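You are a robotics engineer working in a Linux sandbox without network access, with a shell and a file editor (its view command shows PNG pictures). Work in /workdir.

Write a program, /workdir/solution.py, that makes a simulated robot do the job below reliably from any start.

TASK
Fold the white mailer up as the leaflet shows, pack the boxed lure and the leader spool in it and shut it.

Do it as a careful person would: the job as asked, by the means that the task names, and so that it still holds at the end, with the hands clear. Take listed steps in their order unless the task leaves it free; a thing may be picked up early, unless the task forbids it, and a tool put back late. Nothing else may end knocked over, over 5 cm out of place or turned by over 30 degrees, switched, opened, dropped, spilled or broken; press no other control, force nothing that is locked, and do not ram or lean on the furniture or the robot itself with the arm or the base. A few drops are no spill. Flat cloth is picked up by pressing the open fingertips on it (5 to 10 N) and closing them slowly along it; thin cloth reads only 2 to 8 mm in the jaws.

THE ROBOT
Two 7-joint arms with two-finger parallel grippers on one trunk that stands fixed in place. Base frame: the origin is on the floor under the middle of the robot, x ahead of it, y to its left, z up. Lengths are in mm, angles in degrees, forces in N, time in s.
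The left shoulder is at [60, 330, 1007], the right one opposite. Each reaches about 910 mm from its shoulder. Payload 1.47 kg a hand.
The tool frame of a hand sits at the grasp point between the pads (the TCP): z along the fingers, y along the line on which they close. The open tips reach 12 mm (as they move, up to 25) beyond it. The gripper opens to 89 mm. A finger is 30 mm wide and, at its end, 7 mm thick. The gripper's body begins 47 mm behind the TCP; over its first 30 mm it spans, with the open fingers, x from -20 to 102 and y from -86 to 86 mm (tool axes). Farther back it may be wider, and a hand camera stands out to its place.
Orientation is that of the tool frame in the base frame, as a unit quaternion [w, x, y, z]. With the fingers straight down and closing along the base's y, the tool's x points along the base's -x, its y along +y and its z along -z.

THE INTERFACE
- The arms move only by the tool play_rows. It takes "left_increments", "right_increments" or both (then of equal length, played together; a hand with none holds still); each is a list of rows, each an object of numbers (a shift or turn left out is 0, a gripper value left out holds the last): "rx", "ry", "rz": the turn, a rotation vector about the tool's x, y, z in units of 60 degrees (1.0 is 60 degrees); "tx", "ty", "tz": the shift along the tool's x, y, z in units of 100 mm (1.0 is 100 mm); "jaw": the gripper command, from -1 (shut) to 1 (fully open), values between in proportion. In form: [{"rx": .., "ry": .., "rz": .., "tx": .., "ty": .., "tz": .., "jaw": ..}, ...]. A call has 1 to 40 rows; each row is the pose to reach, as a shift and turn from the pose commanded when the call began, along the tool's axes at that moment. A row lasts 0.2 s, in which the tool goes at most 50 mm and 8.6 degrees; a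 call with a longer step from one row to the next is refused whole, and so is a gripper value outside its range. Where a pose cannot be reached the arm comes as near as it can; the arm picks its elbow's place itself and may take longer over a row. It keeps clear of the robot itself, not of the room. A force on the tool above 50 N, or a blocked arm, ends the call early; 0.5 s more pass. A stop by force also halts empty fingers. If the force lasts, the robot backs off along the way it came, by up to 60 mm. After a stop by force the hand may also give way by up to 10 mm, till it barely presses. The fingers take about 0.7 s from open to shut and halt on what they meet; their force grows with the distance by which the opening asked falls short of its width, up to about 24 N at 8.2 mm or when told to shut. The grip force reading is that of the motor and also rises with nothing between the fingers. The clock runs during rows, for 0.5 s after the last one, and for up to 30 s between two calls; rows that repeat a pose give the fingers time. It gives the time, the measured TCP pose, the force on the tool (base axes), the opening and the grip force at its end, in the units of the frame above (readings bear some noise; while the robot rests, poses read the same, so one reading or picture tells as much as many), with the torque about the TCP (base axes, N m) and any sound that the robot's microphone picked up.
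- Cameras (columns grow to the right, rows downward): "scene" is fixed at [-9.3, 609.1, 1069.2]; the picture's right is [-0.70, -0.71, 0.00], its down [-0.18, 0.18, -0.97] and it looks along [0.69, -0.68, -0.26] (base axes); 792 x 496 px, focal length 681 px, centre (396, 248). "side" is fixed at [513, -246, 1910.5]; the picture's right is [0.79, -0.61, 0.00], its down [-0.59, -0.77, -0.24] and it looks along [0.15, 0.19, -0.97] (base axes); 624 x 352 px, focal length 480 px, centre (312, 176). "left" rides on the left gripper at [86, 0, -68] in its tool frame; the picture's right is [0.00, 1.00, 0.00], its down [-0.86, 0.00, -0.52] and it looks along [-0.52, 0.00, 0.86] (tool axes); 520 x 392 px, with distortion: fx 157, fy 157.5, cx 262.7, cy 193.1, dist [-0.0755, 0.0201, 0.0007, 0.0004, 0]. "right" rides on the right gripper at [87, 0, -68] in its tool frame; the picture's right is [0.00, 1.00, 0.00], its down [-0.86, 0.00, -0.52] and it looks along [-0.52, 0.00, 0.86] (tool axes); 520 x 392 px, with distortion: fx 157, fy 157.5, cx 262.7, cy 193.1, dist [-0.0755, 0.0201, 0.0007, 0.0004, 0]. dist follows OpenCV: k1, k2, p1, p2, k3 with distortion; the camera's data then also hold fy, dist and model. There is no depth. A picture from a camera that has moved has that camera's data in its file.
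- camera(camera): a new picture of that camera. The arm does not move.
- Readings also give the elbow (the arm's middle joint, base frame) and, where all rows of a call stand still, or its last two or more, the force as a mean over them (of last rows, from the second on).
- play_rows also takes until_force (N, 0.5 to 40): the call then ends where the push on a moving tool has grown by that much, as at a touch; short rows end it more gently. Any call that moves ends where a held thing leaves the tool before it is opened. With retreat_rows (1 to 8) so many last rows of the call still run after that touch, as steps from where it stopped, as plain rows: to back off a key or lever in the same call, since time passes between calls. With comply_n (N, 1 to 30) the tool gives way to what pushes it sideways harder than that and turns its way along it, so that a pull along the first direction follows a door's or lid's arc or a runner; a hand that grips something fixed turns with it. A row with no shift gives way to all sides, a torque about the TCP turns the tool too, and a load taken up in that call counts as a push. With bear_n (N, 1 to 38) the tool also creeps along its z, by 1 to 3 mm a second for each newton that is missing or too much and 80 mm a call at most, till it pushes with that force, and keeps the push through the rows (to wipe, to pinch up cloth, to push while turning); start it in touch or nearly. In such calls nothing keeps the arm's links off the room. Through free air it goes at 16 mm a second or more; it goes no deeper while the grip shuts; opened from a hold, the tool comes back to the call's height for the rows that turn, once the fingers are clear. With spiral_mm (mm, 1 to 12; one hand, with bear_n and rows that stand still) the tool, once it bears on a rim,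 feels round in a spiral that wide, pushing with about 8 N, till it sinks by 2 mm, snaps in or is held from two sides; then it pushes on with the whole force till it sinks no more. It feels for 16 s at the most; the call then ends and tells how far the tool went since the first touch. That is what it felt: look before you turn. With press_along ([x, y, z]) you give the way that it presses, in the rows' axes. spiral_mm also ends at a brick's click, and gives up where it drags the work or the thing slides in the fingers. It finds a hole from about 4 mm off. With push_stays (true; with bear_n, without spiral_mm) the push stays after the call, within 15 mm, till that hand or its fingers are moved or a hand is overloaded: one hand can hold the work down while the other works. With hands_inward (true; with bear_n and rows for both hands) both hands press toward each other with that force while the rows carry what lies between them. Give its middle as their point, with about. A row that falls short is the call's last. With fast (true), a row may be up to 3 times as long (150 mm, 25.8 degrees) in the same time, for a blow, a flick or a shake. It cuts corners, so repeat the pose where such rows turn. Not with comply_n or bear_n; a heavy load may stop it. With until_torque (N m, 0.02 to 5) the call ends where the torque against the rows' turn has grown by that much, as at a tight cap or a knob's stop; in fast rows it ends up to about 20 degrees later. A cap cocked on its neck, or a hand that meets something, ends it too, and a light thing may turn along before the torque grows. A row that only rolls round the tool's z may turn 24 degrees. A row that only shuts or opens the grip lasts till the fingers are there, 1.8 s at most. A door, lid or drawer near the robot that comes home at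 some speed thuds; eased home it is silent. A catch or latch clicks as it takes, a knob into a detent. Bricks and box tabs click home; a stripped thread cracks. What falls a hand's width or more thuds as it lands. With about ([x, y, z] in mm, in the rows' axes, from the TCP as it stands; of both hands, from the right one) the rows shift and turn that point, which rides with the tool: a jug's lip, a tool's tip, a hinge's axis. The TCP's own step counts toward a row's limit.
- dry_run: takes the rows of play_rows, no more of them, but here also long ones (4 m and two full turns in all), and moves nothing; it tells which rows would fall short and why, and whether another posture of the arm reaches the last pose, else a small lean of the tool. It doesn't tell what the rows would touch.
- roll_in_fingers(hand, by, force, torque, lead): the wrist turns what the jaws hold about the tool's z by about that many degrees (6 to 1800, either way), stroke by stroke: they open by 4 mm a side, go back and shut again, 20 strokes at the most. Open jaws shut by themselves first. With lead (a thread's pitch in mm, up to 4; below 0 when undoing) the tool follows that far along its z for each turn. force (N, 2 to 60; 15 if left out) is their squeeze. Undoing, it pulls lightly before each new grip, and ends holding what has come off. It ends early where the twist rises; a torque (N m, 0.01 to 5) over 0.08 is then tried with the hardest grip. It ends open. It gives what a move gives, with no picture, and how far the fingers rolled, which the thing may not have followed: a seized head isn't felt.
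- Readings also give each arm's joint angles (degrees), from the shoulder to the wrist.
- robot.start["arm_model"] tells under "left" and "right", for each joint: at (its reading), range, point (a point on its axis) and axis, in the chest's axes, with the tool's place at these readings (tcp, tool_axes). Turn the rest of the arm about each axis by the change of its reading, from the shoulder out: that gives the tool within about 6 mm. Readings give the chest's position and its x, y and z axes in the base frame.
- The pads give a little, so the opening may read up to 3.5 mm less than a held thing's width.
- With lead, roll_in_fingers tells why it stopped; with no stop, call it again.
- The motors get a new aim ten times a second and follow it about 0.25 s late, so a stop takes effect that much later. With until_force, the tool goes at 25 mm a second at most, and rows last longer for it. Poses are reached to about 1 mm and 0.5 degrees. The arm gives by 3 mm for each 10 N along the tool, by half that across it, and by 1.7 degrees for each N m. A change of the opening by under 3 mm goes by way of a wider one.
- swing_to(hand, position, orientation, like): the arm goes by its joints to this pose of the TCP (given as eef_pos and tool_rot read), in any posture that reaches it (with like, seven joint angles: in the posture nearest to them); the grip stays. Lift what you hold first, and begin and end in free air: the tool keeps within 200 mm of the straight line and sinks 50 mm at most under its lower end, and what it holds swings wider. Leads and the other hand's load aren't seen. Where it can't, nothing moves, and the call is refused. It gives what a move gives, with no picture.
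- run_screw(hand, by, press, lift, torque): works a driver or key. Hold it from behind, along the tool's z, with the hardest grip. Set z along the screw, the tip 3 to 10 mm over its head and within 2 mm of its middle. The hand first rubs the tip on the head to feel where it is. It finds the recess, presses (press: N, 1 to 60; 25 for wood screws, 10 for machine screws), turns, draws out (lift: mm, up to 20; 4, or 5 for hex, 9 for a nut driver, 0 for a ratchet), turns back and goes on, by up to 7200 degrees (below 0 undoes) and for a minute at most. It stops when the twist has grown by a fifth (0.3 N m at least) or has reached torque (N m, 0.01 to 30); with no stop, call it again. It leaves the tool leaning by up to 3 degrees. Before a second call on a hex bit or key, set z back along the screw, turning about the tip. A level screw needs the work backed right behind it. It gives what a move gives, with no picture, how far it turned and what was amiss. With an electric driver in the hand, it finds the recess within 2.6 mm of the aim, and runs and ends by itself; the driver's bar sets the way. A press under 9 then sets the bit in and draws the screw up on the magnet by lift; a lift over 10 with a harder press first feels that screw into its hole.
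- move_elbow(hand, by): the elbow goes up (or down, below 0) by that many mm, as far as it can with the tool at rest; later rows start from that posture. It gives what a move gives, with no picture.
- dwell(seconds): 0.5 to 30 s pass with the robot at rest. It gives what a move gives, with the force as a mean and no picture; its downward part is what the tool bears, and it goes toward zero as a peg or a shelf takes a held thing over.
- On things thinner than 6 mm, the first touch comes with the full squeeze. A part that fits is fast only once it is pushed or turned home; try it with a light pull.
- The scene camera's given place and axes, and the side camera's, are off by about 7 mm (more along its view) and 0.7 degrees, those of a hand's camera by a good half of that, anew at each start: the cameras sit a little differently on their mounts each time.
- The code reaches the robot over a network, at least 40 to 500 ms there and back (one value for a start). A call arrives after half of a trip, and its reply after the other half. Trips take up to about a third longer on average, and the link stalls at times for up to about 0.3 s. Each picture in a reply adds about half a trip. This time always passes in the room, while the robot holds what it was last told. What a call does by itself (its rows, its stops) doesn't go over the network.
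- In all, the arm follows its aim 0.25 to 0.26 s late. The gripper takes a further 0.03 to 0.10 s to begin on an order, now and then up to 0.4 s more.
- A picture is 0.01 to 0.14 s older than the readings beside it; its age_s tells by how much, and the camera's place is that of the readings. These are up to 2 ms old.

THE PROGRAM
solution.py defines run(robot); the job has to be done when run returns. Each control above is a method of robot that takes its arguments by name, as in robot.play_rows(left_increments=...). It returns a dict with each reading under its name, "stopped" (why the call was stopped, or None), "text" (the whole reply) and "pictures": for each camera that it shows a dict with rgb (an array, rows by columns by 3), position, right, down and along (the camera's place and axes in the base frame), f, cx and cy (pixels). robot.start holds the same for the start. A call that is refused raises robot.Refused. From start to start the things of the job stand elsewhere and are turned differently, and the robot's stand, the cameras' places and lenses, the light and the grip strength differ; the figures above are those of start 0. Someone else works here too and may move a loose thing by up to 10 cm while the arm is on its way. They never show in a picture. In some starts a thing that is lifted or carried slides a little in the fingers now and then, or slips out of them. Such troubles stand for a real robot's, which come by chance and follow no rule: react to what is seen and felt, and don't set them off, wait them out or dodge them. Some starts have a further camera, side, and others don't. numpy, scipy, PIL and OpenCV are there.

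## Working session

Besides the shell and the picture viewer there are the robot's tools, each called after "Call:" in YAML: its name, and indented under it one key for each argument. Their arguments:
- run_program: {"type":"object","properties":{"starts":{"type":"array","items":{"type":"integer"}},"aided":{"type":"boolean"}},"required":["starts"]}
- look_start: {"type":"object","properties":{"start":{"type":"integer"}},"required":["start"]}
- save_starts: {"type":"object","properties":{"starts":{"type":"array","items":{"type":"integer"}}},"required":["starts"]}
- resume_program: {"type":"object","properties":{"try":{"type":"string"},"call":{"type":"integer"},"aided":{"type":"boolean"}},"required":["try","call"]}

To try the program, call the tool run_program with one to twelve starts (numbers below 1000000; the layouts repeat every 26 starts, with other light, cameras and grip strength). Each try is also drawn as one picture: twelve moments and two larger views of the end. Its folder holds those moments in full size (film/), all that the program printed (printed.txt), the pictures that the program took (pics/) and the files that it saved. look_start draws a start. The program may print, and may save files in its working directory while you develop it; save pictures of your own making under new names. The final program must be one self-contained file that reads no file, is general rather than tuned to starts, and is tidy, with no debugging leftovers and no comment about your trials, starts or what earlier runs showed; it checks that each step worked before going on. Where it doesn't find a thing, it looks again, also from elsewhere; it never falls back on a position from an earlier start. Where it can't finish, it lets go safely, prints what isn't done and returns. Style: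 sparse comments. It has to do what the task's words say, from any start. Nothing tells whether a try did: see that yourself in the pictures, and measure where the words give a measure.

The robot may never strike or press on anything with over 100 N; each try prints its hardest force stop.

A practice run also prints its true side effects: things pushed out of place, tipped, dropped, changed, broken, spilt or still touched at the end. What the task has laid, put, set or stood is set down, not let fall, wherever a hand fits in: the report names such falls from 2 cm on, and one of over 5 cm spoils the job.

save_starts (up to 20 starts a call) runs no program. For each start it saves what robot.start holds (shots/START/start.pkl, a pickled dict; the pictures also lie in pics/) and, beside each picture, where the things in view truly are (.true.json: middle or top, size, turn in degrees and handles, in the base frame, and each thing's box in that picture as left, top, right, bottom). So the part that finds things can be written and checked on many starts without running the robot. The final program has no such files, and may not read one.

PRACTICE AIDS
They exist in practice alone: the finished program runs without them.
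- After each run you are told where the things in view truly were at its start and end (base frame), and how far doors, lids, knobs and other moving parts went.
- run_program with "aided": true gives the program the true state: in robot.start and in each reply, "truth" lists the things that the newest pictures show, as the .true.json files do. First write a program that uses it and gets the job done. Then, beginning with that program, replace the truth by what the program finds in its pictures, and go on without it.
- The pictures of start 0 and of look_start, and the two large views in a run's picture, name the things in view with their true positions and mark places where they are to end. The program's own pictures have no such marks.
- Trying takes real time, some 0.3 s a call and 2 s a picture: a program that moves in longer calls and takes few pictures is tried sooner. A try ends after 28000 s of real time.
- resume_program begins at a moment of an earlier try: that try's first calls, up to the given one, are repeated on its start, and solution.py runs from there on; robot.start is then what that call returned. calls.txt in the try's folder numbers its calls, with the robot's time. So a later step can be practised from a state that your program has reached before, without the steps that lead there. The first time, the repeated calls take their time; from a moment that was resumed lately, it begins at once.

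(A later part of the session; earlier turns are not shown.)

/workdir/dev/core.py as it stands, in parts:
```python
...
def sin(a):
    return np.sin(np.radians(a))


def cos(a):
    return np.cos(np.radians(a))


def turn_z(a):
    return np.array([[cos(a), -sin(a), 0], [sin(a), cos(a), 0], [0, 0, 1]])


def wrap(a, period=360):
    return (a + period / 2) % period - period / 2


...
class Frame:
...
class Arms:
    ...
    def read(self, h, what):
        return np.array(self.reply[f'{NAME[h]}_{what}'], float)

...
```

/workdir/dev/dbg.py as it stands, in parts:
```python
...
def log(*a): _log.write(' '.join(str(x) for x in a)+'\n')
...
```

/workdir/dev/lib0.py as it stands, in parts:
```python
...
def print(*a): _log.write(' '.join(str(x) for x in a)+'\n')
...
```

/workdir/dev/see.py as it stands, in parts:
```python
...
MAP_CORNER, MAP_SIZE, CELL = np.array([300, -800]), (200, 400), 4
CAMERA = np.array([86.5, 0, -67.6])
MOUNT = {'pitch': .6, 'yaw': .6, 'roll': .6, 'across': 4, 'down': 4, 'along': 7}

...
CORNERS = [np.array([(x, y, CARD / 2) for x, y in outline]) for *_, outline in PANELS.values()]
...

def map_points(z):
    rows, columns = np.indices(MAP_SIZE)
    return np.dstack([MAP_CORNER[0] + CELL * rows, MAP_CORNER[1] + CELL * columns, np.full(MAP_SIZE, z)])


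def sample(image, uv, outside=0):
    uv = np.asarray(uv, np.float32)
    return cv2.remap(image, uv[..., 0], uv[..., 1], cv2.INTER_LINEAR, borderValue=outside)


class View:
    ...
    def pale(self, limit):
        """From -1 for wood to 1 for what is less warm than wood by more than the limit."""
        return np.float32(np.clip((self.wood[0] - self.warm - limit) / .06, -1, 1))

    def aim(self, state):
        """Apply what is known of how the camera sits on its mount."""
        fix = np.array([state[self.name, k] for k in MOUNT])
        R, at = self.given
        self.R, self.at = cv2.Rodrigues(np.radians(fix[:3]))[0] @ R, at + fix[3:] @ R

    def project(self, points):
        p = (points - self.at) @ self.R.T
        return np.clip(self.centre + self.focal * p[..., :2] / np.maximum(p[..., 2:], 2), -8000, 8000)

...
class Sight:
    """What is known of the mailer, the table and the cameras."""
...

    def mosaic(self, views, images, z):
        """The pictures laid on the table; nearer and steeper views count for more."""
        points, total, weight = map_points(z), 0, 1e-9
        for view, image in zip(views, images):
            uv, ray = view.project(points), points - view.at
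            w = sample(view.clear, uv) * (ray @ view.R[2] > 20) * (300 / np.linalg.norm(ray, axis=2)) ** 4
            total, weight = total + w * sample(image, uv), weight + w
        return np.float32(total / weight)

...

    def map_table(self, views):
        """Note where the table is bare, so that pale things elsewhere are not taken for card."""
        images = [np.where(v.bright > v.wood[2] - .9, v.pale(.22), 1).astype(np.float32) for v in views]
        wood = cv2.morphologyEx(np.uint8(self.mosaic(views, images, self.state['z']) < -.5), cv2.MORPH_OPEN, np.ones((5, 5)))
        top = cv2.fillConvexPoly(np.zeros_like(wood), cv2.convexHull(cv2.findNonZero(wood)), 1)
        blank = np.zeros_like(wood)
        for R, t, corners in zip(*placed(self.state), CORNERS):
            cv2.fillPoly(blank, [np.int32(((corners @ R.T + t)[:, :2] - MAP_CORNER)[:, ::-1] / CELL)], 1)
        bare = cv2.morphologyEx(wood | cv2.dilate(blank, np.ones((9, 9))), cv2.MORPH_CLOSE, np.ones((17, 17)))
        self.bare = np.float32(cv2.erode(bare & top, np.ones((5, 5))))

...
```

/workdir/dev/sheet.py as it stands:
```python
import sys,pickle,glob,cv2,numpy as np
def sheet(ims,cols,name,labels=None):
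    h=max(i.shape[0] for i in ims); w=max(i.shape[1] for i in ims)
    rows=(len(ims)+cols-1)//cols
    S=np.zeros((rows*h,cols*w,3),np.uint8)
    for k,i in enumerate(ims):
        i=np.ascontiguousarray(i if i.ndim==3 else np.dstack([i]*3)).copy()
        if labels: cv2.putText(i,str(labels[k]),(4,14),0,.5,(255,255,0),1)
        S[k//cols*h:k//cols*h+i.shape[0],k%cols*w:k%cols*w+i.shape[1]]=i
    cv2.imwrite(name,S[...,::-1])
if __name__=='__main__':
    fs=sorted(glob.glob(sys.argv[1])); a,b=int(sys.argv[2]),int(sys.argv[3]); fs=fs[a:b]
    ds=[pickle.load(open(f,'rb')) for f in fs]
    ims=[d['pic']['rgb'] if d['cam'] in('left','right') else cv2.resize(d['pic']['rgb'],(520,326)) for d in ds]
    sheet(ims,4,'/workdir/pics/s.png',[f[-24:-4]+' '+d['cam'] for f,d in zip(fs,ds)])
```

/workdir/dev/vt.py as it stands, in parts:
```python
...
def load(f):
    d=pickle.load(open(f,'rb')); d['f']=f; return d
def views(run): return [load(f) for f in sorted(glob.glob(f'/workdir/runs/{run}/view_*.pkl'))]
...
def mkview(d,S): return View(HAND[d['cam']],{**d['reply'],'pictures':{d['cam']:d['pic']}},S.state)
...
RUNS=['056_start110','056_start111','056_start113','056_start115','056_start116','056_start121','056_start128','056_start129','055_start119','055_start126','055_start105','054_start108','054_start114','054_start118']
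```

View /workdir/start0/pics/000_scene.png

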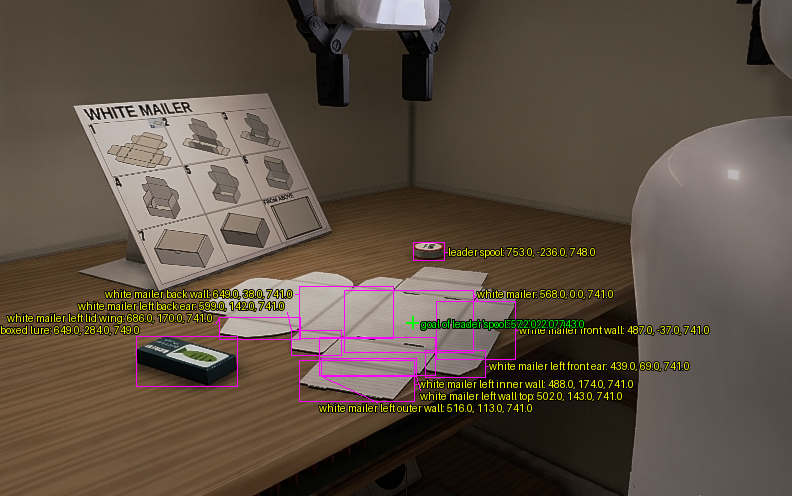

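```bash
cd /workdir; ls runs | tail -8; ls runs/056* | head -30; d=$(ls -d runs/056*/* | head -1); ls $d | head -70; cat $d/log.txt | cut -c1-170 | head -150
```

```text
056_start110
056_start111
056_start113
056_start115
056_start116
056_start121
056_start128
056_start129
runs/056_start110:
calls.txt
elbow.txt
film
film.png
log.txt
pics
printed.txt
solution.py
view_003.pkl
view_004.pkl
view_005.pkl
view_010.pkl
view_015.pkl
view_017.pkl
view_018.pkl
view_020.pkl
view_021.pkl
view_023.pkl
view_024.pkl
view_032.pkl
view_037.pkl
view_053.pkl
view_064.pkl
view_068.pkl
view_073.pkl
view_082.pkl
view_093.pkl
view_110.pkl
view_117.pkl
runs/056_start110/calls.txtcat: runs/056_start110/calls.txt/log.txt: Not a directory
```

```bash
cd /workdir; cut -c1-150 runs/056_start110/log.txt; grep -v '^ *$' runs/056_start110/printed.txt | head -20; head -5 runs/056_start110/calls.txt | cut -c1-200;  tail -3 runs/056_start110/calls.txt | cut -c1-200
```

```text
[8] slid: lF[2.6 2.1 5.3] w0 rF[ 0.5 -1.4  6.2] w0 M[529, 22, 741, -7, 0]
   err [-0.2 -0.4  1. ]
[10] squared:
[13] slid: lF[2.8 2.8 6.4] w0 rF[ 1.9 -0.4  5.7] w0 M[506, 10, 741, -2, 0]
   err [-0.3  0.7 -0. ]
[15] squared:
   err [-0.7 -1.5 -0.6]
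[32] hold: rF[-3.2 -3.2 20.6] w52
[34] F up: lF[-3.   0.9 -2.4] w0 F=40 B=2 M[509, 11, 744, -2, 2]
[35] F flip: lF[-6.2  2.3  8.8] w0 rfe=-15 F=142 B=0 lfe=-15 M[511, 12, 741, -4, 0]
[36] F rel: rfe=-1 F=74 lfe=-1
   err [-0.5  1.6  0.3]
[41] B push: lF[6.8 3.4 0.3] w72
[42] B twist: lF[ 4.   2.4 -0.6] w71 B=3 L=3 M[509, 12, 741, -3, 0]
[43] B up: lF[1.7 0.6 0.4] w71 B=58 L=11 lw=8
[44] B rel: B=22 L=0 lw=1
   err [ 0.3 -0.8 -0.4]
[53] hold: rF[-4.1 -0.8 25.2] w73
[55] B flip: lF[ 3.4  2.9 10.6] w0 rbe=-6 B=140 lbe=-6
[56] B flip: lF[ 4.2  2.1 20.4] w0 rbe=-28 B=149 lbe=-28
[57] B flip: lF[ 2.5  2.3 21.2] w0 rbe=-74 F=61 B=161 lbe=-74 L=-3
[58] B rel: rbe=-38 B=96 lbe=-38 L=0 M[507, 12, 742, -3, 0]
   err [ 0.6 -0.1  0.2]
[67] pinch F: lF[-1.5  1.4 12.1] w3 F=90 B=93
   err [ 1.7 -0.3 -0.2]
   err [-1.1  0.5  0.7]
[75] right back ear 45: rF[ 2.6 -1.   0.2] w0 rbe=34 M[585, 8, 742, 0, 0]
[76] right back ear: rF[-0.6 -0.4  0.3] w0 rbe=143 B=87
[77] ear rel: rbe=77
[79] right front ear 45: rF[-1.4 -0.3 -0.4] w0 rfe=37 M[587, 9, 742, 1, 0]
[80] right front ear: rF[ 1.1 -0.3 -0.1] w0 rfe=150
[81] ear rel: rfe=78
   err [-0.8 -0.1  0.6]
[84] side push: rF[-0.4 -6.2  2.6] w48
[85] side twist: rF[ 1.2 -3.5  0.9] w47 ri=13 rt=14 ro=13 M[588, 12, 742, 1, 0]
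[86] side walk: rF[-0.2 -1.6  0.4] w47 rt=46 ro=9
[87] side off: rF[-0.4  0.2 -0.4] w46 ri=3 rt=20 ro=0
[88] side again: rF[-0.  -0.9  0.2] w46 ri=10 rt=39 ro=6
[89] side pinch: rF[-0.8  3.3  0. ] w3 ri=18 rt=52 ro=10 M[588, 9, 742, 1, 0]
[90] side lift: rF[ 1.1 -1.1 -1.9] w3 lF[ 0.3 -1.5  9.8] w3 ri=2 rt=19 rfe=88 ro=70 rbe=86 B=83 lo=2 M[589, 8, 745, 1, 2]
[92] side rel: ri=5 rt=25 rfe=83 ro=38 rbe=77 M[587, 9, 741, 1, 0]
   err [ 0.9  1.4 -0.1]
[95] side 90: rF[-0.1 -1.7 -0.9] w49 lF[ 0.3 -0.3  6.2] w3 rfe=90 ro=90 rbe=90 B=81 lo=1
[96] roll 45: rF[-0.  -0.9  1.2] w49 lF[-0.   0.4  6.2] w3 ri=8 rt=38
[97] roll 70: rF[ 1.4 -1.7  1.9] w54 lF[0.3 0.5 6.2] w3 ri=15 rt=55
[98] roll 82: rF[-0.  -0.8  1.9] w58 lF[0.1 0.6 5.9] w3 rt=68 B=83
[99] roll 110: rF[ 0.6 -0.5  2.1] w51 lF[-0.2  0.9  6. ] w3 ri=23 rt=85
[100] roll 155: rF[ 0.4 -0.9  2.7] w32 lF[0.1 0.6 6. ] w3 ri=58 rt=95 B=85
  [101] STOP stopped in row 14 (right hand): the held thing left the tool; the commanded pose is now the measured one
  [101] heard: click, click
[102] clamp: rF[-0.4  0.1 -1.5] w10 lF[ 0.4 -0.   4.9] w3 tip[ -7.4 -90.1   7.7] ri=100 rt=80
[103] clamp: rF[-5.8 -4.3 12.5] w9 lF[ 1.3 -0.5  4.3] w3 tip[ -6.9 -90.7   8.1] M[587, 11, 741, 1, 0]
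[104] clamp: rF[-8.2 -4.7 19.7] w9 lF[ 1.6 -0.8  4. ] w3 tip[ -6.  -90.3   6.9]
[105] free: rF[ 0.3 -0.1  0.5] w30 lF[0.3 0.2 5.3] w3
[106] side rel:
[107] all rel:
   err [-0.  -1.6 -0.9]
[116] pinch F: rF[-0.6 -0.7 10. ] w3
   err [ 1.5 -0.5  1. ]
[119] left back ear 45: lF[ 0.5  0.7 -0. ] w0 lbe=43 M[585, 10, 742, 0, 0]
[120] left back ear: lF[-0.6  0.1 -0.3] w0 lbe=145
[121] ear rel: lbe=76
[123] left front ear 45: lF[-1.2  0.6  0.2] w0 lfe=40
[124] left front ear: lF[0.9 0.6 0. ] w0 lfe=147
[125] ear rel: lfe=77
   err [ 0.7 -0.8  0.8]
[128] side push: lF[0.4 7.8 2.5] w47 M[586, 8, 741, 0, 0]
[129] side twist: lF[0.9 3.2 1.1] w46 lt=20 lo=9 li=15 M[586, 6, 741, 0, 0]
[130] side walk: lF[-2.1  5.3  7.4] w47 lt=52 lo=-0 li=17
[131] side off: lF[ 0.3  0.2 -0.5] w46 lt=22 li=2 M[586, 8, 742, 0, 0]
[132] side again: lF[-0.2  1.   0.3] w46 lt=41 lo=6 li=10
[133] side pinch: lF[-1.4 -2.2  0.2] w3 lt=56 lo=10 li=14
[134] side lift: lF[-0.9  1.  -4. ] w3 rF[1.3 0.2 8.6] w3 lfe=88 lt=19 lo=72 li=1 lbe=87 M[587, 12, 744, 0, 2]
[136] side rel: lfe=83 lt=27 lo=37 li=4 lbe=79 M[586, 11, 742, 0, 0]
   err [ 1.1 -1.  -0.1]
[139] side 90: lF[ 0.6  1.2 -0.6] w49 rF[0.  0.2 7.6] w3 lfe=90 lo=90 lbe=90
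[140] roll 45: lF[0.2 0.8 0.6] w49 rF[0.1 0.4 7. ] w3 lt=38 li=6 M[586, 9, 741, 0, 0]
[141] roll 70: lF[-0.2  1.3  1.3] w54 rF[0.2 0.1 6.9] w3 lt=56 li=12
[142] roll 82: lF[0.7 0.  1.9] w58 rF[-0.1 -0.3  7.2] w3 lt=67
[143] roll 110: lF[-0.2 -1.1  2. ] w51 rF[-0.1 -0.2  7.1] w3 lt=90 li=16
[144] roll 155: lF[ 0.4 -0.9  1.3] w30 rF[0.1 0.2 6.3] w3 lt=94 li=60
  [145] STOP stopped in row 14 (left hand): the held thing left the tool; the commanded pose is now the measured one
  [146] heard: click, click
[146] clamp: lF[-0.  -0.2  1.6] w10 rF[-1.8  0.9  6.7] w3 tip[-5.5 90.5  7.6] lt=80 li=100
[147] clamp: lF[-5.8  3.4 15.4] w10 rF[-1.1  1.1  6.1] w3 tip[-5.2 90.2  7.6]
[148] clamp: lF[-6.3  4.1 19.9] w9 rF[-0.4  1.4  5.8] w3 tip[-4.6 89.8  4.7]
[149] free: lF[ 0.6 -0.1 -0.7] w30 rF[ 0.1 -0.3  2.9] w3
[150] side rel:
[151] all rel:
   err [ 1.  -0.3 -0.7]
   err [ 0.6 -0.   0.5]
boxed lure [741. 325. 740.] 681.0183551124007
[162] picked: lF[ 0.1 -0.  -0.3] w44
   err [ 0.3 -0.   0.2]
[166] lure in: lF[ 0.  -0.1 -0.3] w44
[174] steady: rF[-1.8 -0.8 10.7] w31 tip[-19.1 -86.4  66.8]
[175] gap: lF[-0.5 -0.3  3.3] w0 tip[-45.8  -0.5  15.3]
[176] pushed: lF[ 0.1 -0.2  0.3] w0 tip[ 4.  -1.1 12.8]
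lure [33. -1.  0.]
leader spool [ 647. -311.  740.] 587.3074152434992
[188] picked: rF[-0.2 -0.2 -0.1] w54 ri=99
   err [-0.4 -0.2 -0.1]
[192] spool in: rF[-0.1  0.5 -0.3] w54
spool [-22.   0.   0.]
   err [-0.  -0.1  0.2]
[202] pinch F: lF[-0.5 -0.7  9.5] w3 M[584, 8, 741, 0, 0]
   err [ 0.3  1.2 -0.6]
   err [-0.4  2.1  0.3]
[209] W [ 42. 118.]: rF[ 2.  -0.3  0.1] w60 lF[-1.6  2.3 13.6] w3 rw=19 B=91 M[542, 9, 743, 0, 2]
[210] W [20. 95.]: rF[ 1.7 -2.1 -1.2] w60 lF[-2.2  2.3 13.9] w3 rw=70 L=4
[211] W [30. 66.]: rF[ 0.1 -2.2  0.3] w55 lF[ 0.1  1.  13.5] w3 rw=128 L=0
[212] W [62. 44.]: rF[-2.6 -1.5  1.2] w9 lF[ 0.4  1.1 12.5] w3 rw=172 M[543, 10, 741, 1, 0]
[213] W flat: rF[-2.6 -1.5  1. ] w9 lF[ 1.4  0.7 11.2] w3
[214] W rel: rw=103 B=86
   err [ 0.2  0.2 -0.6]
[222] pinch F: rF[-2.8 -1.9 11.2] w3 M[541, 10, 741, 1, 0]
   err [ 1.1 -0.1  0.6]
[225] T pinch: lF[-0.1  0.9  0. ] w3 rF[-2.7 -1.5 10.7] w3
[226] T bent: lF[-1.4  0.1  2.2] w3 rF[0.5 0.  8.7] w3 B=84 L=-3 T=101 M[543, 10, 741, 0, 0]
[227] T rel:
[229] W [ 42. 118.]: lF[ 1.9  1.1 -0.7] w60 rF[-1.9 -1.3  9.5] w3 B=91 lw=14 M[542, 11, 743, 1, 1]
[230] W [20. 95.]: lF[ 1.   2.2 -0.6] w60 rF[-0.9 -1.   8.9] w3 F=91 lw=64
[231] W [30. 66.]: lF[ 0.1  2.6 -0. ] w55 rF[ 0.  -0.7  8.7] w3 L=1 lw=118
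[232] W [62. 44.]: lF[-2.2  1.4  0.6] w10 rF[ 0.6 -0.8  8.6] w3 li=98 L=-4 lw=172 T=52 M[543, 9, 741, 0, 0]
[233] W flat: lF[-2.7  2.3  0.6] w8 rF[ 1.  -1.   8.1] w3 L=1
[234] W rel: B=87 L=-1 lw=102
   err [-1.3 -0.   0.7]
[241] steady: lF[-3.6  1.4 18. ] w72 tip[-3.6 86.8 65.4]
   err [ 0.5  1.5 -0.4]
[249] tuck (0, 70, 43): rF[ 0.2 -0.4  1.2] w61 lF[-3.2  1.8 17.7] w72 L=4 T=69
[250] tuck (2, 90, 41): rF[-0.4  1.5  2. ] w61 lF[-3.1  1.8 17.2] w72 L=8 T=86
[251] tuck (4, 112, 38): rF[-0.3  0.1  4. ] w60 lF[-2.7  1.8 17.3] w72 T=106
[252] lid 25: rF[-0.7 -0.4  4.5] w39 lF[-3.   1.7 17.2] w72 B=91 L=21 T=112
[253] lid 45: rF[-1.  -1.2  4.1] w44 lF[-2.7  1.6 16.9] w72 L=40
[254] lid 60: rF[-3.3 -0.7  6.4] w50 lF[-2.5  2.1 17. ] w72 L=55
[255] lid 69: rF[-2.9 -0.2  5.6] w53 lF[-2.7  2.  16.7] w72 L=65
[256] lid 78: rF[-2.1 -0.7  4.8] w63 lF[-1.7  1.4 15.7] w72 L=73 T=107
[257] tuck rel: rF[0.  0.5 1.1] w89 T=102
[258] lid 93: rF[ 0.1 -0.3  3.2] w89 lF[-2.1  2.2 16.1] w72 F=89 L=91 T=88
[260] lid pressed: rF[ 1.9 -0.6  6.9] w90
[262] lid rel:
[266] end:
[268] end:
   err [ 0.3 -0.4 -0.6]
   err [-0.1 -0.3  0.5]
1 2.1 s swing_to
2 7.5 s swing_to
3 7.6 s camera
4 7.7 s camera
5 7.8 s camera
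268 619.0 s camera
269 619.1 s camera
270 619.2 s camera
```

```bash
cd /workdir; python3 - <<'E'
import json,glob,pickle,numpy as np
for n in range(26):
    T={}
    for f in glob.glob(f'shots/{n}/pics/*.true.json'):
        t=json.load(open(f)); t=t.get('things',t) if isinstance(t,dict) else t
        for x in t: T[x['name']]=x
    m=T['white mailer']; 
    o=f"{n:2d} M {m['centre'][:2]} h{(m['yaw']+90+180)%360-180:.0f}"
    for k in T:
        if 'mailer' not in k: o+=f" | {k[:12]} {[int(v) for v in (T[k].get('centre') or T[k].get('top') or [0])]} {T[k].get('yaw')}"
    s=pickle.load(open(f'shots/{n}/start.pkl','rb'))
    print(o, 'side' in s['pictures'])
E
```

```text
 0 M [568.0, 0.0] h25 | boxed lure [649, 284, 749] 15.0 | leader spool [753, -236, 748] 122.0 True
 1 M [579.0, -59.0] h27 | boxed lure [621, 326, 749] -151.0 | leader spool [573, -346, 748] -125.0 True
 2 M [683.0, -10.0] h-146 | boxed lure [642, 282, 749] 58.0 | leader spool [839, -250, 748] -34.0 True
 3 M [685.0, 36.0] h177 | boxed lure [873, 407, 749] -95.0 | leader spool [725, -274, 748] -3.0 True
 4 M [571.0, 122.0] h-6 | boxed lure [792, 488, 749] -178.0 | leader spool [681, -189, 748] -34.0 True
 5 M [631.0, 31.0] h129 | boxed lure [768, 257, 749] -170.0 | leader spool [730, -207, 748] -34.0 True
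 6 M [580.0, 48.0] h-17 | boxed lure [741, 325, 749] -150.0 | leader spool [647, -311, 748] 83.0 True
 7 M [570.0, 0.0] h21 | boxed lure [686, 269, 749] 107.0 | leader spool [769, -155, 748] -3.0 True
 8 M [631.0, -164.0] h142 | boxed lure [567, 186, 749] -83.0 | leader spool [848, -370, 748] 113.0 True
 9 M [535.0, -35.0] h8 | boxed lure [816, 393, 749] 71.0 | leader spool [712, -311, 748] 57.0 True
10 M [557.0, 112.0] h-18 | boxed lure [791, 503, 749] 161.0 | leader spool [790, -108, 748] 36.0 True
11 M [568.0, -96.0] h11 | boxed lure [791, 186, 749] 18.0 | leader spool [750, -429, 748] 114.0 True
12 M [570.0, 113.0] h4 | boxed lure [769, 363, 749] 66.0 | leader spool [783, -180, 748] 110.0 True
13 M [567.0, 23.0] h-3 | boxed lure [791, 298, 749] -120.0 | leader spool [745, -188, 748] -41.0 True
14 M [561.0, -161.0] h13 | boxed lure [814, 281, 749] -65.0 | leader spool [720, -341, 748] -109.0 True
15 M [608.0, 117.0] h15 | boxed lure [673, 495, 749] -123.0 | leader spool [739, -189, 748] 8.0 True
16 M [580.0, -58.0] h-24 | boxed lure [816, 292, 749] -82.0 | leader spool [720, -406, 748] 177.0 True
17 M [583.0, -17.0] h-3 | boxed lure [781, 210, 749] -99.0 | leader spool [683, -345, 748] 49.0 | teal t-shirt [819, 555, 751] None True
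18 M [569.0, -6.0] h9 | boxed lure [698, 280, 749] -63.0 | leader spool [745, -362, 748] -129.0 True
19 M [569.0, 102.0] h-22 | boxed lure [834, 271, 749] -78.0 | leader spool [747, -217, 748] 36.0 True
20 M [611.0, -12.0] h151 | boxed lure [760, 393, 749] -82.0 | leader spool [702, -333, 748] 72.0 True
21 M [614.0, 71.0] h-118 | boxed lure [586, 310, 749] -177.0 | leader spool [736, -168, 748] 101.0 True
22 M [579.0, 60.0] h-5 | boxed lure [778, 313, 749] -4.0 | leader spool [721, -222, 748] 112.0 True
23 M [572.0, 48.0] h-4 | boxed lure [781, 262, 749] 99.0 | leader spool [652, -338, 748] 86.0 True
24 M [595.0, 76.0] h-20 | boxed lure [843, 331, 749] -83.0 | leader spool [661, -277, 748] 81.0 True
25 M [579.0, 94.0] h11 | boxed lure [688, 445, 749] -16.0 | leader spool [667, -256, 748] 63.0 True
```

```bash
cd /workdir/dev; cat > /tmp/i0.py <<'E'
import sys; sys.path.insert(0,'/workdir/dev')
from vt import *
ims=[];lab=[]
for run in RUNS[:8]:
    V=views(run)
    for d in V:
        if d['cam']=='scene': continue
        z=d['reply'][d['cam']+'_eef_pos']
        if (z[2]<840 and abs(z[1])>150 and d['reply'][d['cam']+'_gripper_width']>70) and len(ims)<16:
            ims.append(d['pic']['rgb']); lab.append(run[-3:]+' '+d['f'][-7:-4]+' '+str(np.int32(z)))
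sheet(ims,4,'/workdir/pics/s.png',lab); print(lab)
E
python3 /tmp/i0.py
```

```text
['110 160 [741 326 824]', '110 186 [ 647 -309  820]', '113 169 [678 382 824]', '113 194 [ 711 -311  820]', '115 169 [673 208 824]', '115 206 [ 671 -419  820]', '116 172 [684 357 824]', '116 210 [ 655 -205  821]', '116 214 [ 615 -292  821]', '121 165 [670 229 824]', '121 191 [ 684 -344  818]', '128 173 [687 334 823]', '128 199 [ 661 -278  822]', '129 160 [688 445 824]', '129 186 [ 667 -255  821]']
```

View /workdir/pics/s.png

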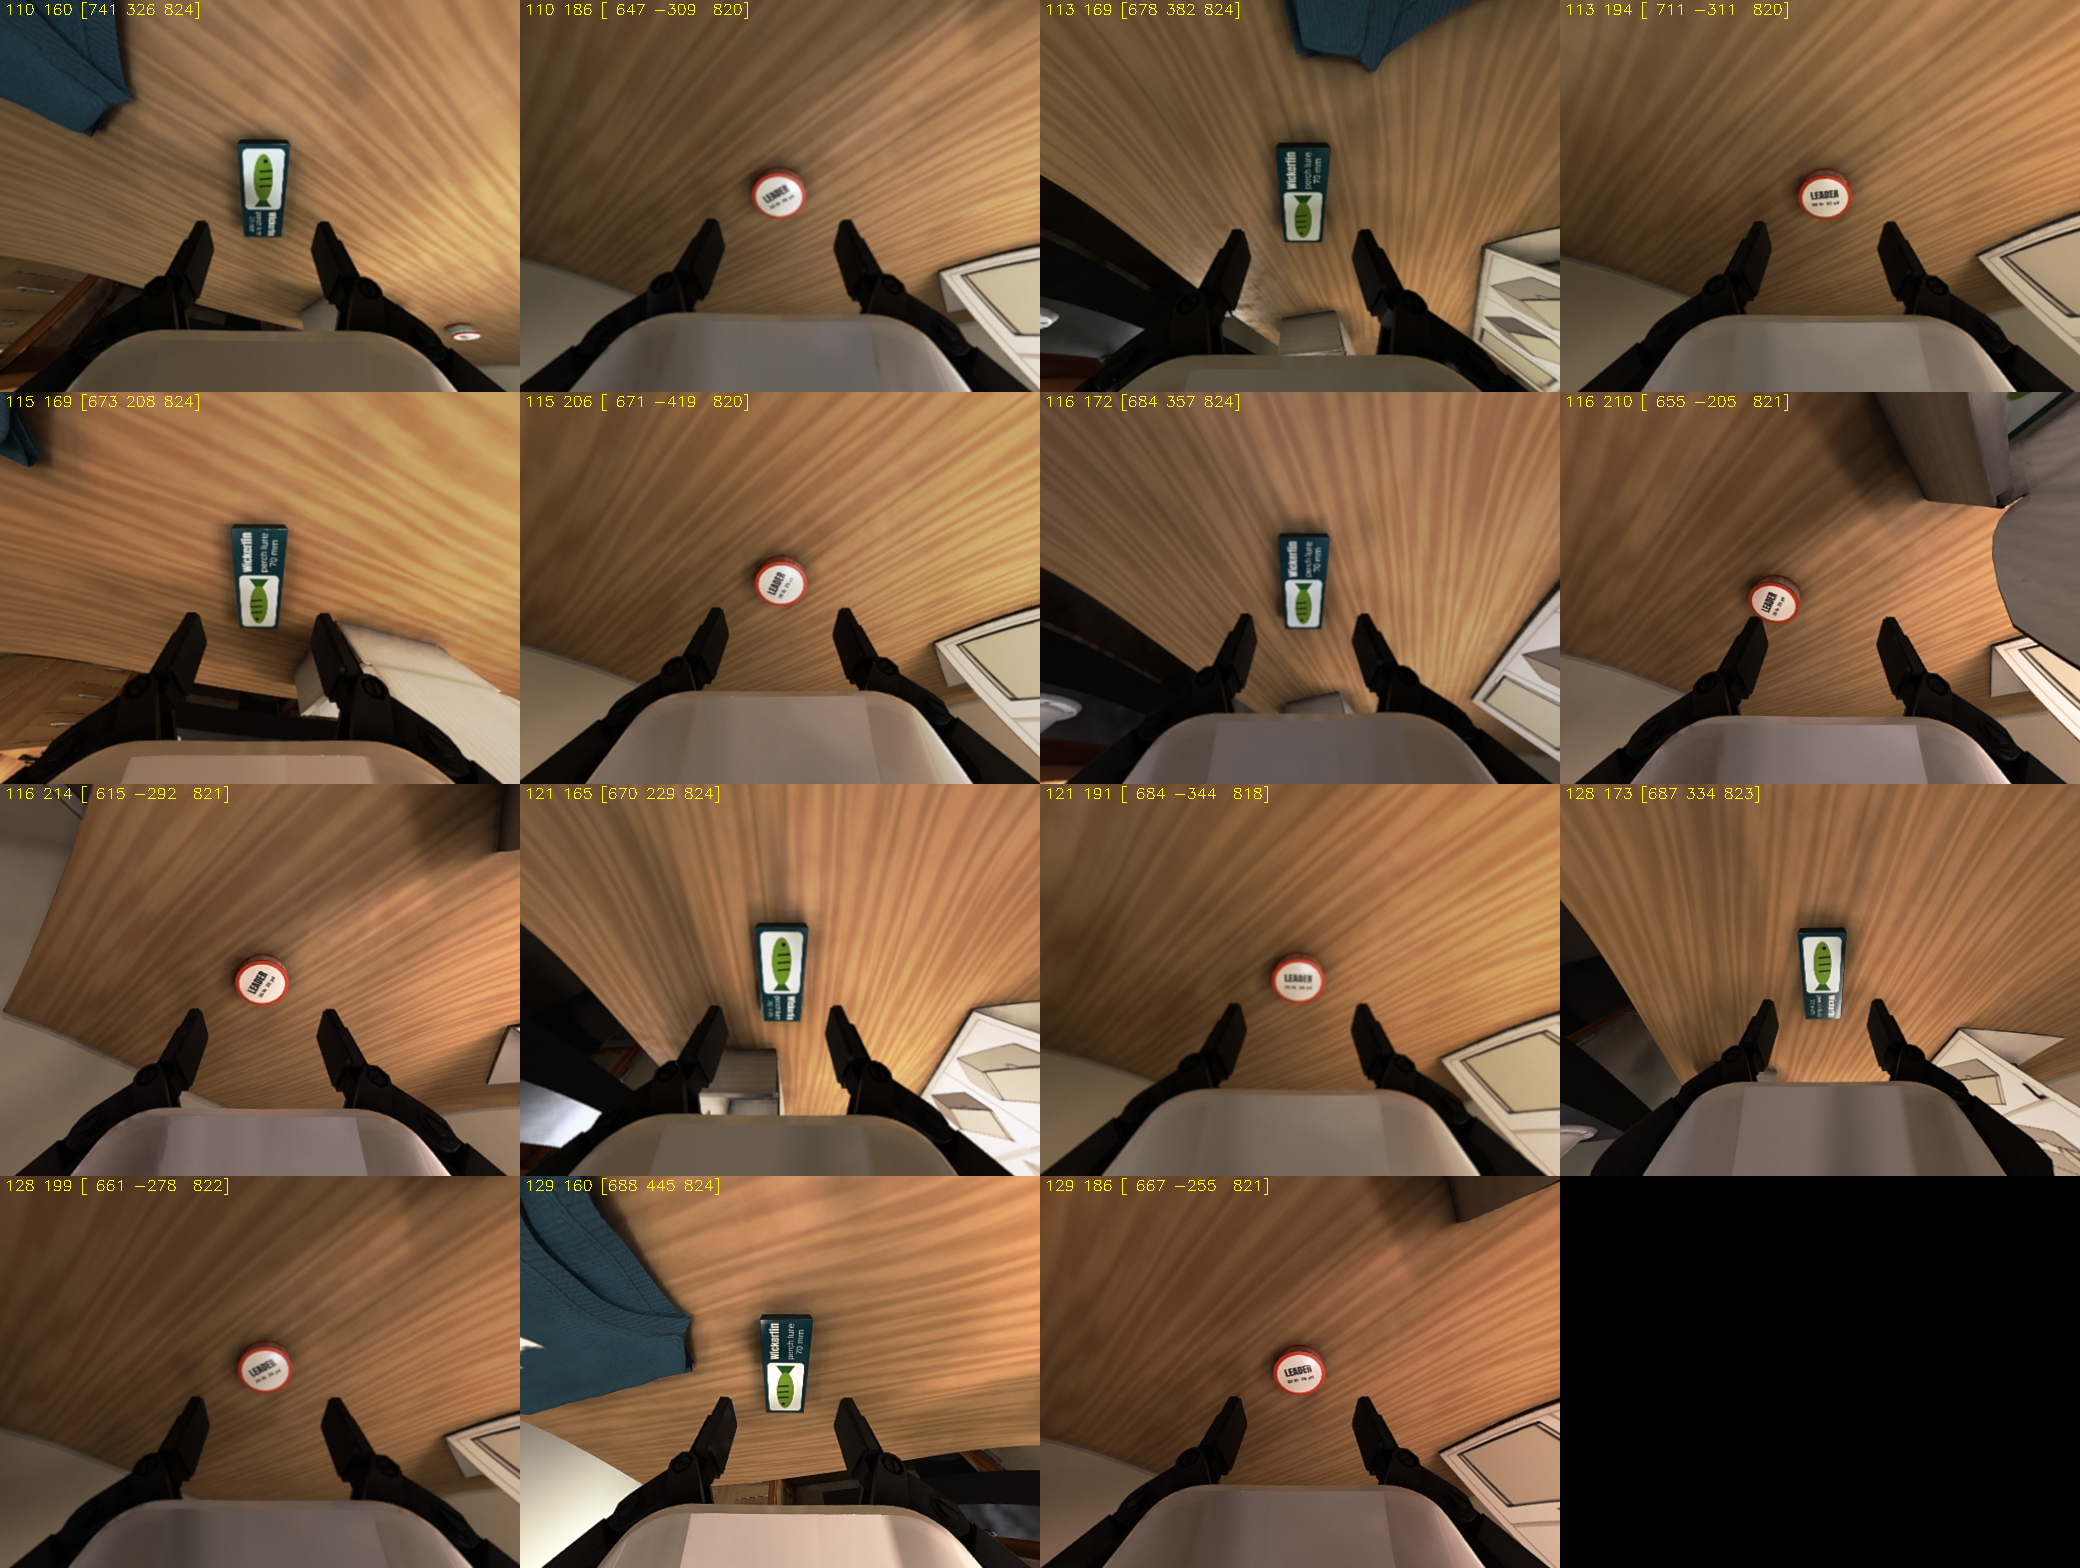

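```bash
cd /workdir/dev; cp see.py see_v1.py; python3 - <<'E'
s=open('see.py').read()
s=s.replace('''def map_points(z):
    rows, columns = np.indices(MAP_SIZE)
    return np.dstack([MAP_CORNER[0] + CELL * rows, MAP_CORNER[1] + CELL * columns, np.full(MAP_SIZE, z)])
''','''def grid(z, corner=MAP_CORNER, size=MAP_SIZE, cell=CELL):
    rows, columns = np.indices(size)
    return np.dstack([corner[0] + cell * rows, corner[1] + cell * columns, np.full(size, z)])


def stencil(outlines, heading, cell, rim):
    """1 within the outlines and -1 on a rim around them, scaled so that a full match sums to 1."""
    half = int((max(np.linalg.norm(c[:, :2], axis=1).max() for c in outlines) + rim) / cell) + 1
    shape = np.zeros((2 * half + 1,) * 2, np.uint8)
    for corners in outlines:
        cv2.fillPoly(shape, [np.int32(((corners @ turn_z(heading).T)[:, 1::-1] / cell + half) * 16)], 1, shift=4)
    shape = 2. * shape - (cv2.distanceTransform(1 - shape, cv2.DIST_L2, 5) <= rim / cell)
    return np.float32(shape / abs(shape).sum())


def best_match(points, images, outlines, headings, rim):
    """Score, x, y and heading of the place where the outlines fit all the images best."""
    found = []
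    for heading in headings:
        shape = stencil(outlines, heading, points[1, 0, 0] - points[0, 0, 0], rim)
        scores = np.prod([np.maximum(cv2.filter2D(m, -1, shape, borderType=cv2.BORDER_CONSTANT), 0) for m in images], 0)
        cell = np.unravel_index(scores.argmax(), scores.shape)
        found.append((scores[cell], *points[cell][:2], heading))
    return tuple(map(float, max(found)))
''')
a=s.index('    def mosaic('); b=s.index('    def map_table')
s=s[:a]+'''    def mosaic(self, views, images, points):
        """The pictures laid on a plane; nearer views count for more."""
        total, weight = 0, 1e-9
        for view, image in zip(views, images):
            uv, ray = view.project(points), points - view.at
            w = sample(view.clear, uv) * (ray @ view.R[2] > 20) * (300 / np.linalg.norm(ray, axis=2)) ** 4
            total, weight = total + w * sample(np.float32(image), uv), weight + w
        return np.float32(total / weight)

    def find_blank(self, views):
        """Match the flat blank's shape, with wood around it, in every heading."""
        points = grid(self.state['z'])
        card = self.mosaic(views, [np.minimum(v.pale(.25), v.bright > v.wood[2] - .2) for v in views], points)
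        score, *place = best_match(points, [card], CORNERS, range(-180, 180, 3), 20)
        self.state.update(zip(PLACE, place))
        return score

    def find_item(self, view, item):
        """Match the item's outline and its colour, over the table and then finely."""
        view.aim(self.state)
        z, tint = self.state['z'] + item.seen_at, view.tint(item)
        cues = tint, np.maximum(view.pale(.3), 2 * tint - 1)
        points, headings = grid(z), range(0, item.period, 10)
        for _ in range(2):
            score, x, y, heading = best_match(points, [self.mosaic([view], [m], points) for m in cues], [item.outline], headings, 14)
            points, headings = grid(z, (x - 90, y - 90), (181, 181), 1), np.arange(heading - 10, heading + 11, 1 if item.period > 10 else 30)
        self.dbg = score
        return Frame(x, y, self.state['z'], heading) if score > item.least else None

'''+s[b:]
s=s.replace("self.mosaic(views, images, self.state['z'])","self.mosaic(views, images, grid(self.state['z']))")
s=s.replace('''    def aim(self, state):''','''    def tint(self, item):
        """From 0 to 1 for what has the item's own colour."""
        return np.float32(np.clip((item.red * (self.redness - self.wood[1]) - .15) / .2, 0, 1))

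    def aim(self, state):''')
s=s.replace("MOUNT = {","PLACE = ('x', 'y', 'heading')\nMOUNT = {")
open('see.py','w').write(s)
m=open('model.py').read()
m+='''

class Item:
    """red is 1 for an item that is redder than wood, -1 for a greener one. Its outline is seen at a height."""

    def __init__(self, name, outline, height, seen_at, period, red, least):
        self.name, self.height, self.seen_at, self.period, self.red, self.least = name, height, seen_at, period, red, least
        self.outline = np.array([(x, y, 0) for x, y in outline], float)
        self.length, self.width, _ = np.ptp(self.outline, axis=0)


LURE = Item('boxed lure', [(-55, -22.5), (55, -22.5), (55, 22.5), (-55, 22.5)], 18, 10, 180, -1, .0)
SPOOL = Item('leader spool', [(27 * cos(a), 27 * sin(a)) for a in range(0, 360, 15)], 17, 16, 1, 1, .0)
'''
open('model.py','w').write(m)
E
cat > /tmp/i1.py <<'E'
import sys,time; sys.path.insert(0,'/workdir/dev')
from vt import *
np.set_printoptions(precision=1)
C=pickle.load(open('/tmp/cal.pkl','rb'))
for run in RUNS[:int(sys.argv[1])]:
    V=views(run); o=[]
    for i,d in enumerate(V):
        if d['cam']=='scene': continue
        z=d['reply'][d['cam']+'_eef_pos']
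        if i<2 or (abs(z[1])>150 and z[0]>560 and z[2]<900 and i>20):
            S=Sight(740.)
            if i>2: S.state.update({k:v for k,v in C[run][0].items() if k in S.state and isinstance(k,tuple)})
            S.state.update(x=z[0],y=z[1])
            try: v=mkview(d,S)
            except Failed: print('no table'); continue
            s=f"{run[-3:]} {d['f'][-7:-4]} {np.int32(z)}"
            for it in (LURE,SPOOL):
                t0=time.time(); f=S.find_item(v,it); t=d['T'].get(it.name)
                if f is None or t is None: s+=' none'; continue
                s+=f" | {it.name[:5]} {S.dbg:.2f} {f.origin[:2]-t['centre'][:2]} {wrap(f.heading-t['yaw'],180) if it is LURE else 0:.0f} {'' if it.name in d['seen'] else 'unseen'}"
            print(s,f'{time.time()-t0:.2f}')
E
python3 /tmp/i1.py 10
```

```text
110 003 [ 499  230 1012] | boxed 0.22 [2. 0.] 1  | leade 0.00 [0. 2.] 0  0.10
110 004 [ 500 -230 1012] | boxed 0.12 [-2. -1.] 17  | leade 0.05 [-5. -4.] 0  0.09
110 137 [573 201 897] | boxed 0.01 [-23. -46.] 78  | leade 0.01 [-238.  329.] 0  0.09
110 160 [741 326 824] | boxed 0.23 [-3. -1.] 1  | leade 0.00 [-207.  749.] 0  0.09
110 186 [ 647 -309  820] none | leade 0.04 [0. 0.] 0  0.10
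111 003 [ 499  229 1012] | boxed 0.11 [-7. -1.] -2  | leade 0.00 [-421.  487.] 0  0.09
111 004 [ 499 -230 1012] | boxed 0.16 [ -6. -20.] -3  | leade 0.06 [-14. -11.] 0  0.09
113 003 [ 500  231 1012] | boxed 0.17 [ 2. -2.] -6  | leade 0.00 [ 19. -19.] 0  0.09
113 004 [ 500 -229 1012] | boxed 0.07 [-84. 119.] 21  | leade 0.03 [-3. -3.] 0  0.10
113 135 [579 202 897] | boxed 0.00 [-437. -257.] -70  | leade 0.01 [-297.  328.] 0  0.12
113 159 [769 388 876] | boxed 0.13 [-48. 320.] -72  none 0.11
113 166 [665 381 893] | boxed 0.14 [ 96. 328.] -71  none 0.09
113 169 [678 382 824] | boxed 0.23 [ 0. -1.] 0  | leade 0.00 [-312.  603.] 0  0.09
113 194 [ 711 -311  820] none | leade 0.04 [ 1. -1.] 0  0.10
115 003 [ 500  230 1012] | boxed 0.23 [2. 5.] -2  | leade 0.00 [-359.  641.] 0  0.09
115 004 [ 500 -231 1012] | boxed 0.08 [-25. 208.] 7  | leade 0.03 [-3.  7.] 0  0.09
115 135 [580 203 897] | boxed 0.00 [ -63. -166.] 65  | leade 0.02 [-335.  432.] 0  0.09
115 159 [747 194 877] | boxed 0.11 [-52. 345.] 70  none 0.10
115 166 [659 211 893] | boxed 0.10 [ 68. 266.] 69  | leade 0.02 [-346.  397.] 0  0.14
115 169 [673 208 824] | boxed 0.24 [0. 0.] -1  | leade 0.01 [-333.  505.] 0  0.10
115 194 [ 710 -423  876] | boxed 0.00 [-46.  55.] 49  | leade 0.07 [ 0. -1.] 0  0.10
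115 201 [ 680 -418  889] | boxed 0.01 [-15.  32.] 52  | leade 0.04 [ 2. -1.] 0  0.10
115 206 [ 671 -419  820] | boxed 0.00 [ 149. -200.] 74  | leade 0.05 [0. 1.] 0  0.09
116 003 [ 499  231 1012] | boxed 0.25 [-1. -1.] -1  | leade 0.00 [-380.  421.] 0  0.10
116 004 [ 500 -229 1012] | boxed 0.10 [-1. 10.] 2  | leade 0.04 [-6. -2.] 0  0.09
116 137 [569 202 898] | boxed 0.00 [-430. -235.] -55  | leade 0.00 [-369.  220.] 0  0.10
116 162 [728 359 875] | boxed 0.18 [-1.  0.] 0  none 0.09
116 169 [682 358 891] | boxed 0.18 [-1. -2.] 0  none 0.09
116 172 [684 357 824] | boxed 0.23 [ 0. -1.] 0  | leade 0.00 [-521.  544.] 0  0.10
116 198 [ 740 -189  875] none | leade 0.06 [0. 0.] 0  0.10
116 205 [ 661 -206  889] | boxed 0.00 [254.  72.] 26  | leade 0.05 [4. 0.] 0  0.10
116 210 [ 655 -205  821] | boxed 0.00 [ 70. -31.] 87  | leade 0.03 [0. 1.] 0  0.12
116 214 [ 615 -292  821] none | leade 0.04 [ 0. -1.] 0  0.14
121 003 [ 500  230 1012] | boxed 0.23 [-5.  1.] 1  | leade 0.00 [-5.  3.] 0  0.10
121 004 [ 500 -229 1012] | boxed 0.08 [ -7. 227.] -71  | leade 0.03 [-4.  0.] 0  0.10
121 131 [585 200 897] | boxed 0.00 [-403.  -61.] -80  | leade 0.00 [-326.  345.] 0  0.10
121 155 [739 217 876] | boxed 0.20 [-1. -1.] 0  none 0.10
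121 162 [667 228 891] | boxed 0.19 [ 0. -1.] -1  | leade 0.00 [-260.  331.] 0  0.10
121 165 [670 229 824] | boxed 0.23 [ 0. -2.] 0  | leade 0.00 [-256.  487.] 0  0.11
121 191 [ 684 -344  818] none | leade 0.03 [ 1. -1.] 0  0.12
128 003 [ 499  229 1012] | boxed 0.25 [-14.  -3.] 3  | leade 0.01 [-12.  28.] 0  0.13
128 004 [ 500 -229 1012] | boxed 0.08 [-28. 252.] 83  | leade 0.04 [-8. -8.] 0  0.13
128 137 [577 205 897] | boxed 0.00 [-518. -195.] 83  | leade 0.02 [-333.  286.] 0  0.09
128 161 [793 329 879] | boxed 0.11 [-105.  348.] -10  none 0.09
128 168 [659 327 892] | boxed 0.20 [ 0. -1.] 1  none 0.09
128 173 [687 334 823] | boxed 0.20 [ 1. -2.] 1  | leade 0.01 [-235.  523.] 0  0.09
128 199 [ 661 -278  822] none | leade 0.04 [0. 0.] 0  0.10
129 003 [ 500  230 1012] | boxed 0.05 [11. -4.] -2  | leade 0.00 [-2.  8.] 0  0.09
129 004 [ 500 -229 1012] | boxed 0.12 [6. 8.] -1  | leade 0.04 [-5.  0.] 0  0.11
129 136 [564 207 897] | boxed 0.00 [-432. -310.] -74  | leade 0.00 [-260.  289.] 0  0.10
129 160 [688 445 824] | boxed 0.24 [-1.  0.] 0  | leade 0.00 [-246.  737.] 0  0.10
129 186 [ 667 -255  821] none | leade 0.04 [0. 0.] 0  0.11
119 003 [ 500  229 1012] | boxed 0.00 [-303. -295.] -47  | leade 0.00 [-8.  0.] 0  0.10
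119 004 [ 499 -231 1013] | boxed 0.16 [  3. -13.] 5  | leade 0.05 [-7. -9.] 0  0.10
119 137 [573 200 894] | boxed 0.00 [  52. -297.] 29  | leade 0.00 [-321.  232.] 0  0.13
119 160 [674 494 824] | boxed 0.21 [ 0. -1.] 0  | leade 0.00 [-300.  800.] 0  0.10
119 179 [ 701 -196  874] | boxed 0.00 [144.  93.] 57  | leade 0.07 [ 1. -1.] 0  0.10
119 186 [ 675 -203  889] | boxed 0.00 [196.   1.] 22  | leade 0.05 [2. 0.] 0  0.10
119 191 [ 664 -204  821] | boxed 0.01 [ 55. -33.] -90  | leade 0.03 [-4.  4.] 0  0.10
126 003 [ 500  230 1012] | boxed 0.23 [ 6. -1.] -1  | leade 0.00 [-5. -5.] 0  0.10
126 004 [ 499 -229 1012] | boxed 0.01 [-12.  27.] 41  | leade 0.05 [-4.  0.] 0  0.13
126 132 [575 196 895] | boxed 0.00 [-460. -196.] 16  | leade 0.00 [-423.  595.] 0  0.10
126 158 [735 313 875] | boxed 0.15 [-39. 320.] -88  none 0.10
126 165 [680 315 892] | boxed 0.16 [ 53. 319.] -88  none 0.10
126 168 [686 316 824] | boxed 0.25 [-1. -1.] -1  | leade 0.02 [-291.  648.] 0  0.12
126 187 [ 721 -221  821] none | leade 0.03 [0. 0.] 0  0.11
```

```bash
cd /workdir/dev; cat > /tmp/i2.py <<'E'
import sys,time; sys.path.insert(0,'/workdir/dev')
from vt import *
ims=[];lab=[]
for run,n,it in (('056_start110',3,LURE),('056_start110',160,LURE),('056_start129',3,LURE),('055_start119',3,LURE),('056_start113',159,LURE),('056_start128',173,LURE),('056_start110',4,SPOOL),('056_start113',4,SPOOL),('056_start110',186,SPOOL),('055_start119',191,SPOOL),('056_start115',194,SPOOL)):
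    d=load(f'/workdir/runs/{run}/view_{n:03d}.pkl'); S=Sight(740.); z=d['reply'][d['cam']+'_eef_pos']; S.state.update(x=z[0],y=z[1]); v=mkview(d,S)
    c=d['T'][it.name]['centre']; P=grid(740+it.height,(c[0]-90,c[1]-90),(181,181),1)
    uv=v.project(P); g=lambda m,k=1:np.uint8(np.clip(128+127*k*sample(np.float32(m),uv),0,255))
    r,gr,b=np.log(cv2.GaussianBlur(v.rgb,(0,0),.7)+4).transpose(2,0,1)
    ims+=[np.uint8(sample(v.rgb,uv)*(.4+.6*sample(v.clear,uv)[...,None])),g(v.redness-v.wood[1],1.5),g(v.warm-v.wood[0]),g(gr-b),g(v.bright-v.wood[2])]; lab+=[f'{run[-3:]} {n}','red','warm','g-b','bright']
sheet(ims,10,'/workdir/pics/s.png',lab)
E
python3 /tmp/i2.py
```

```text
(no output)
```

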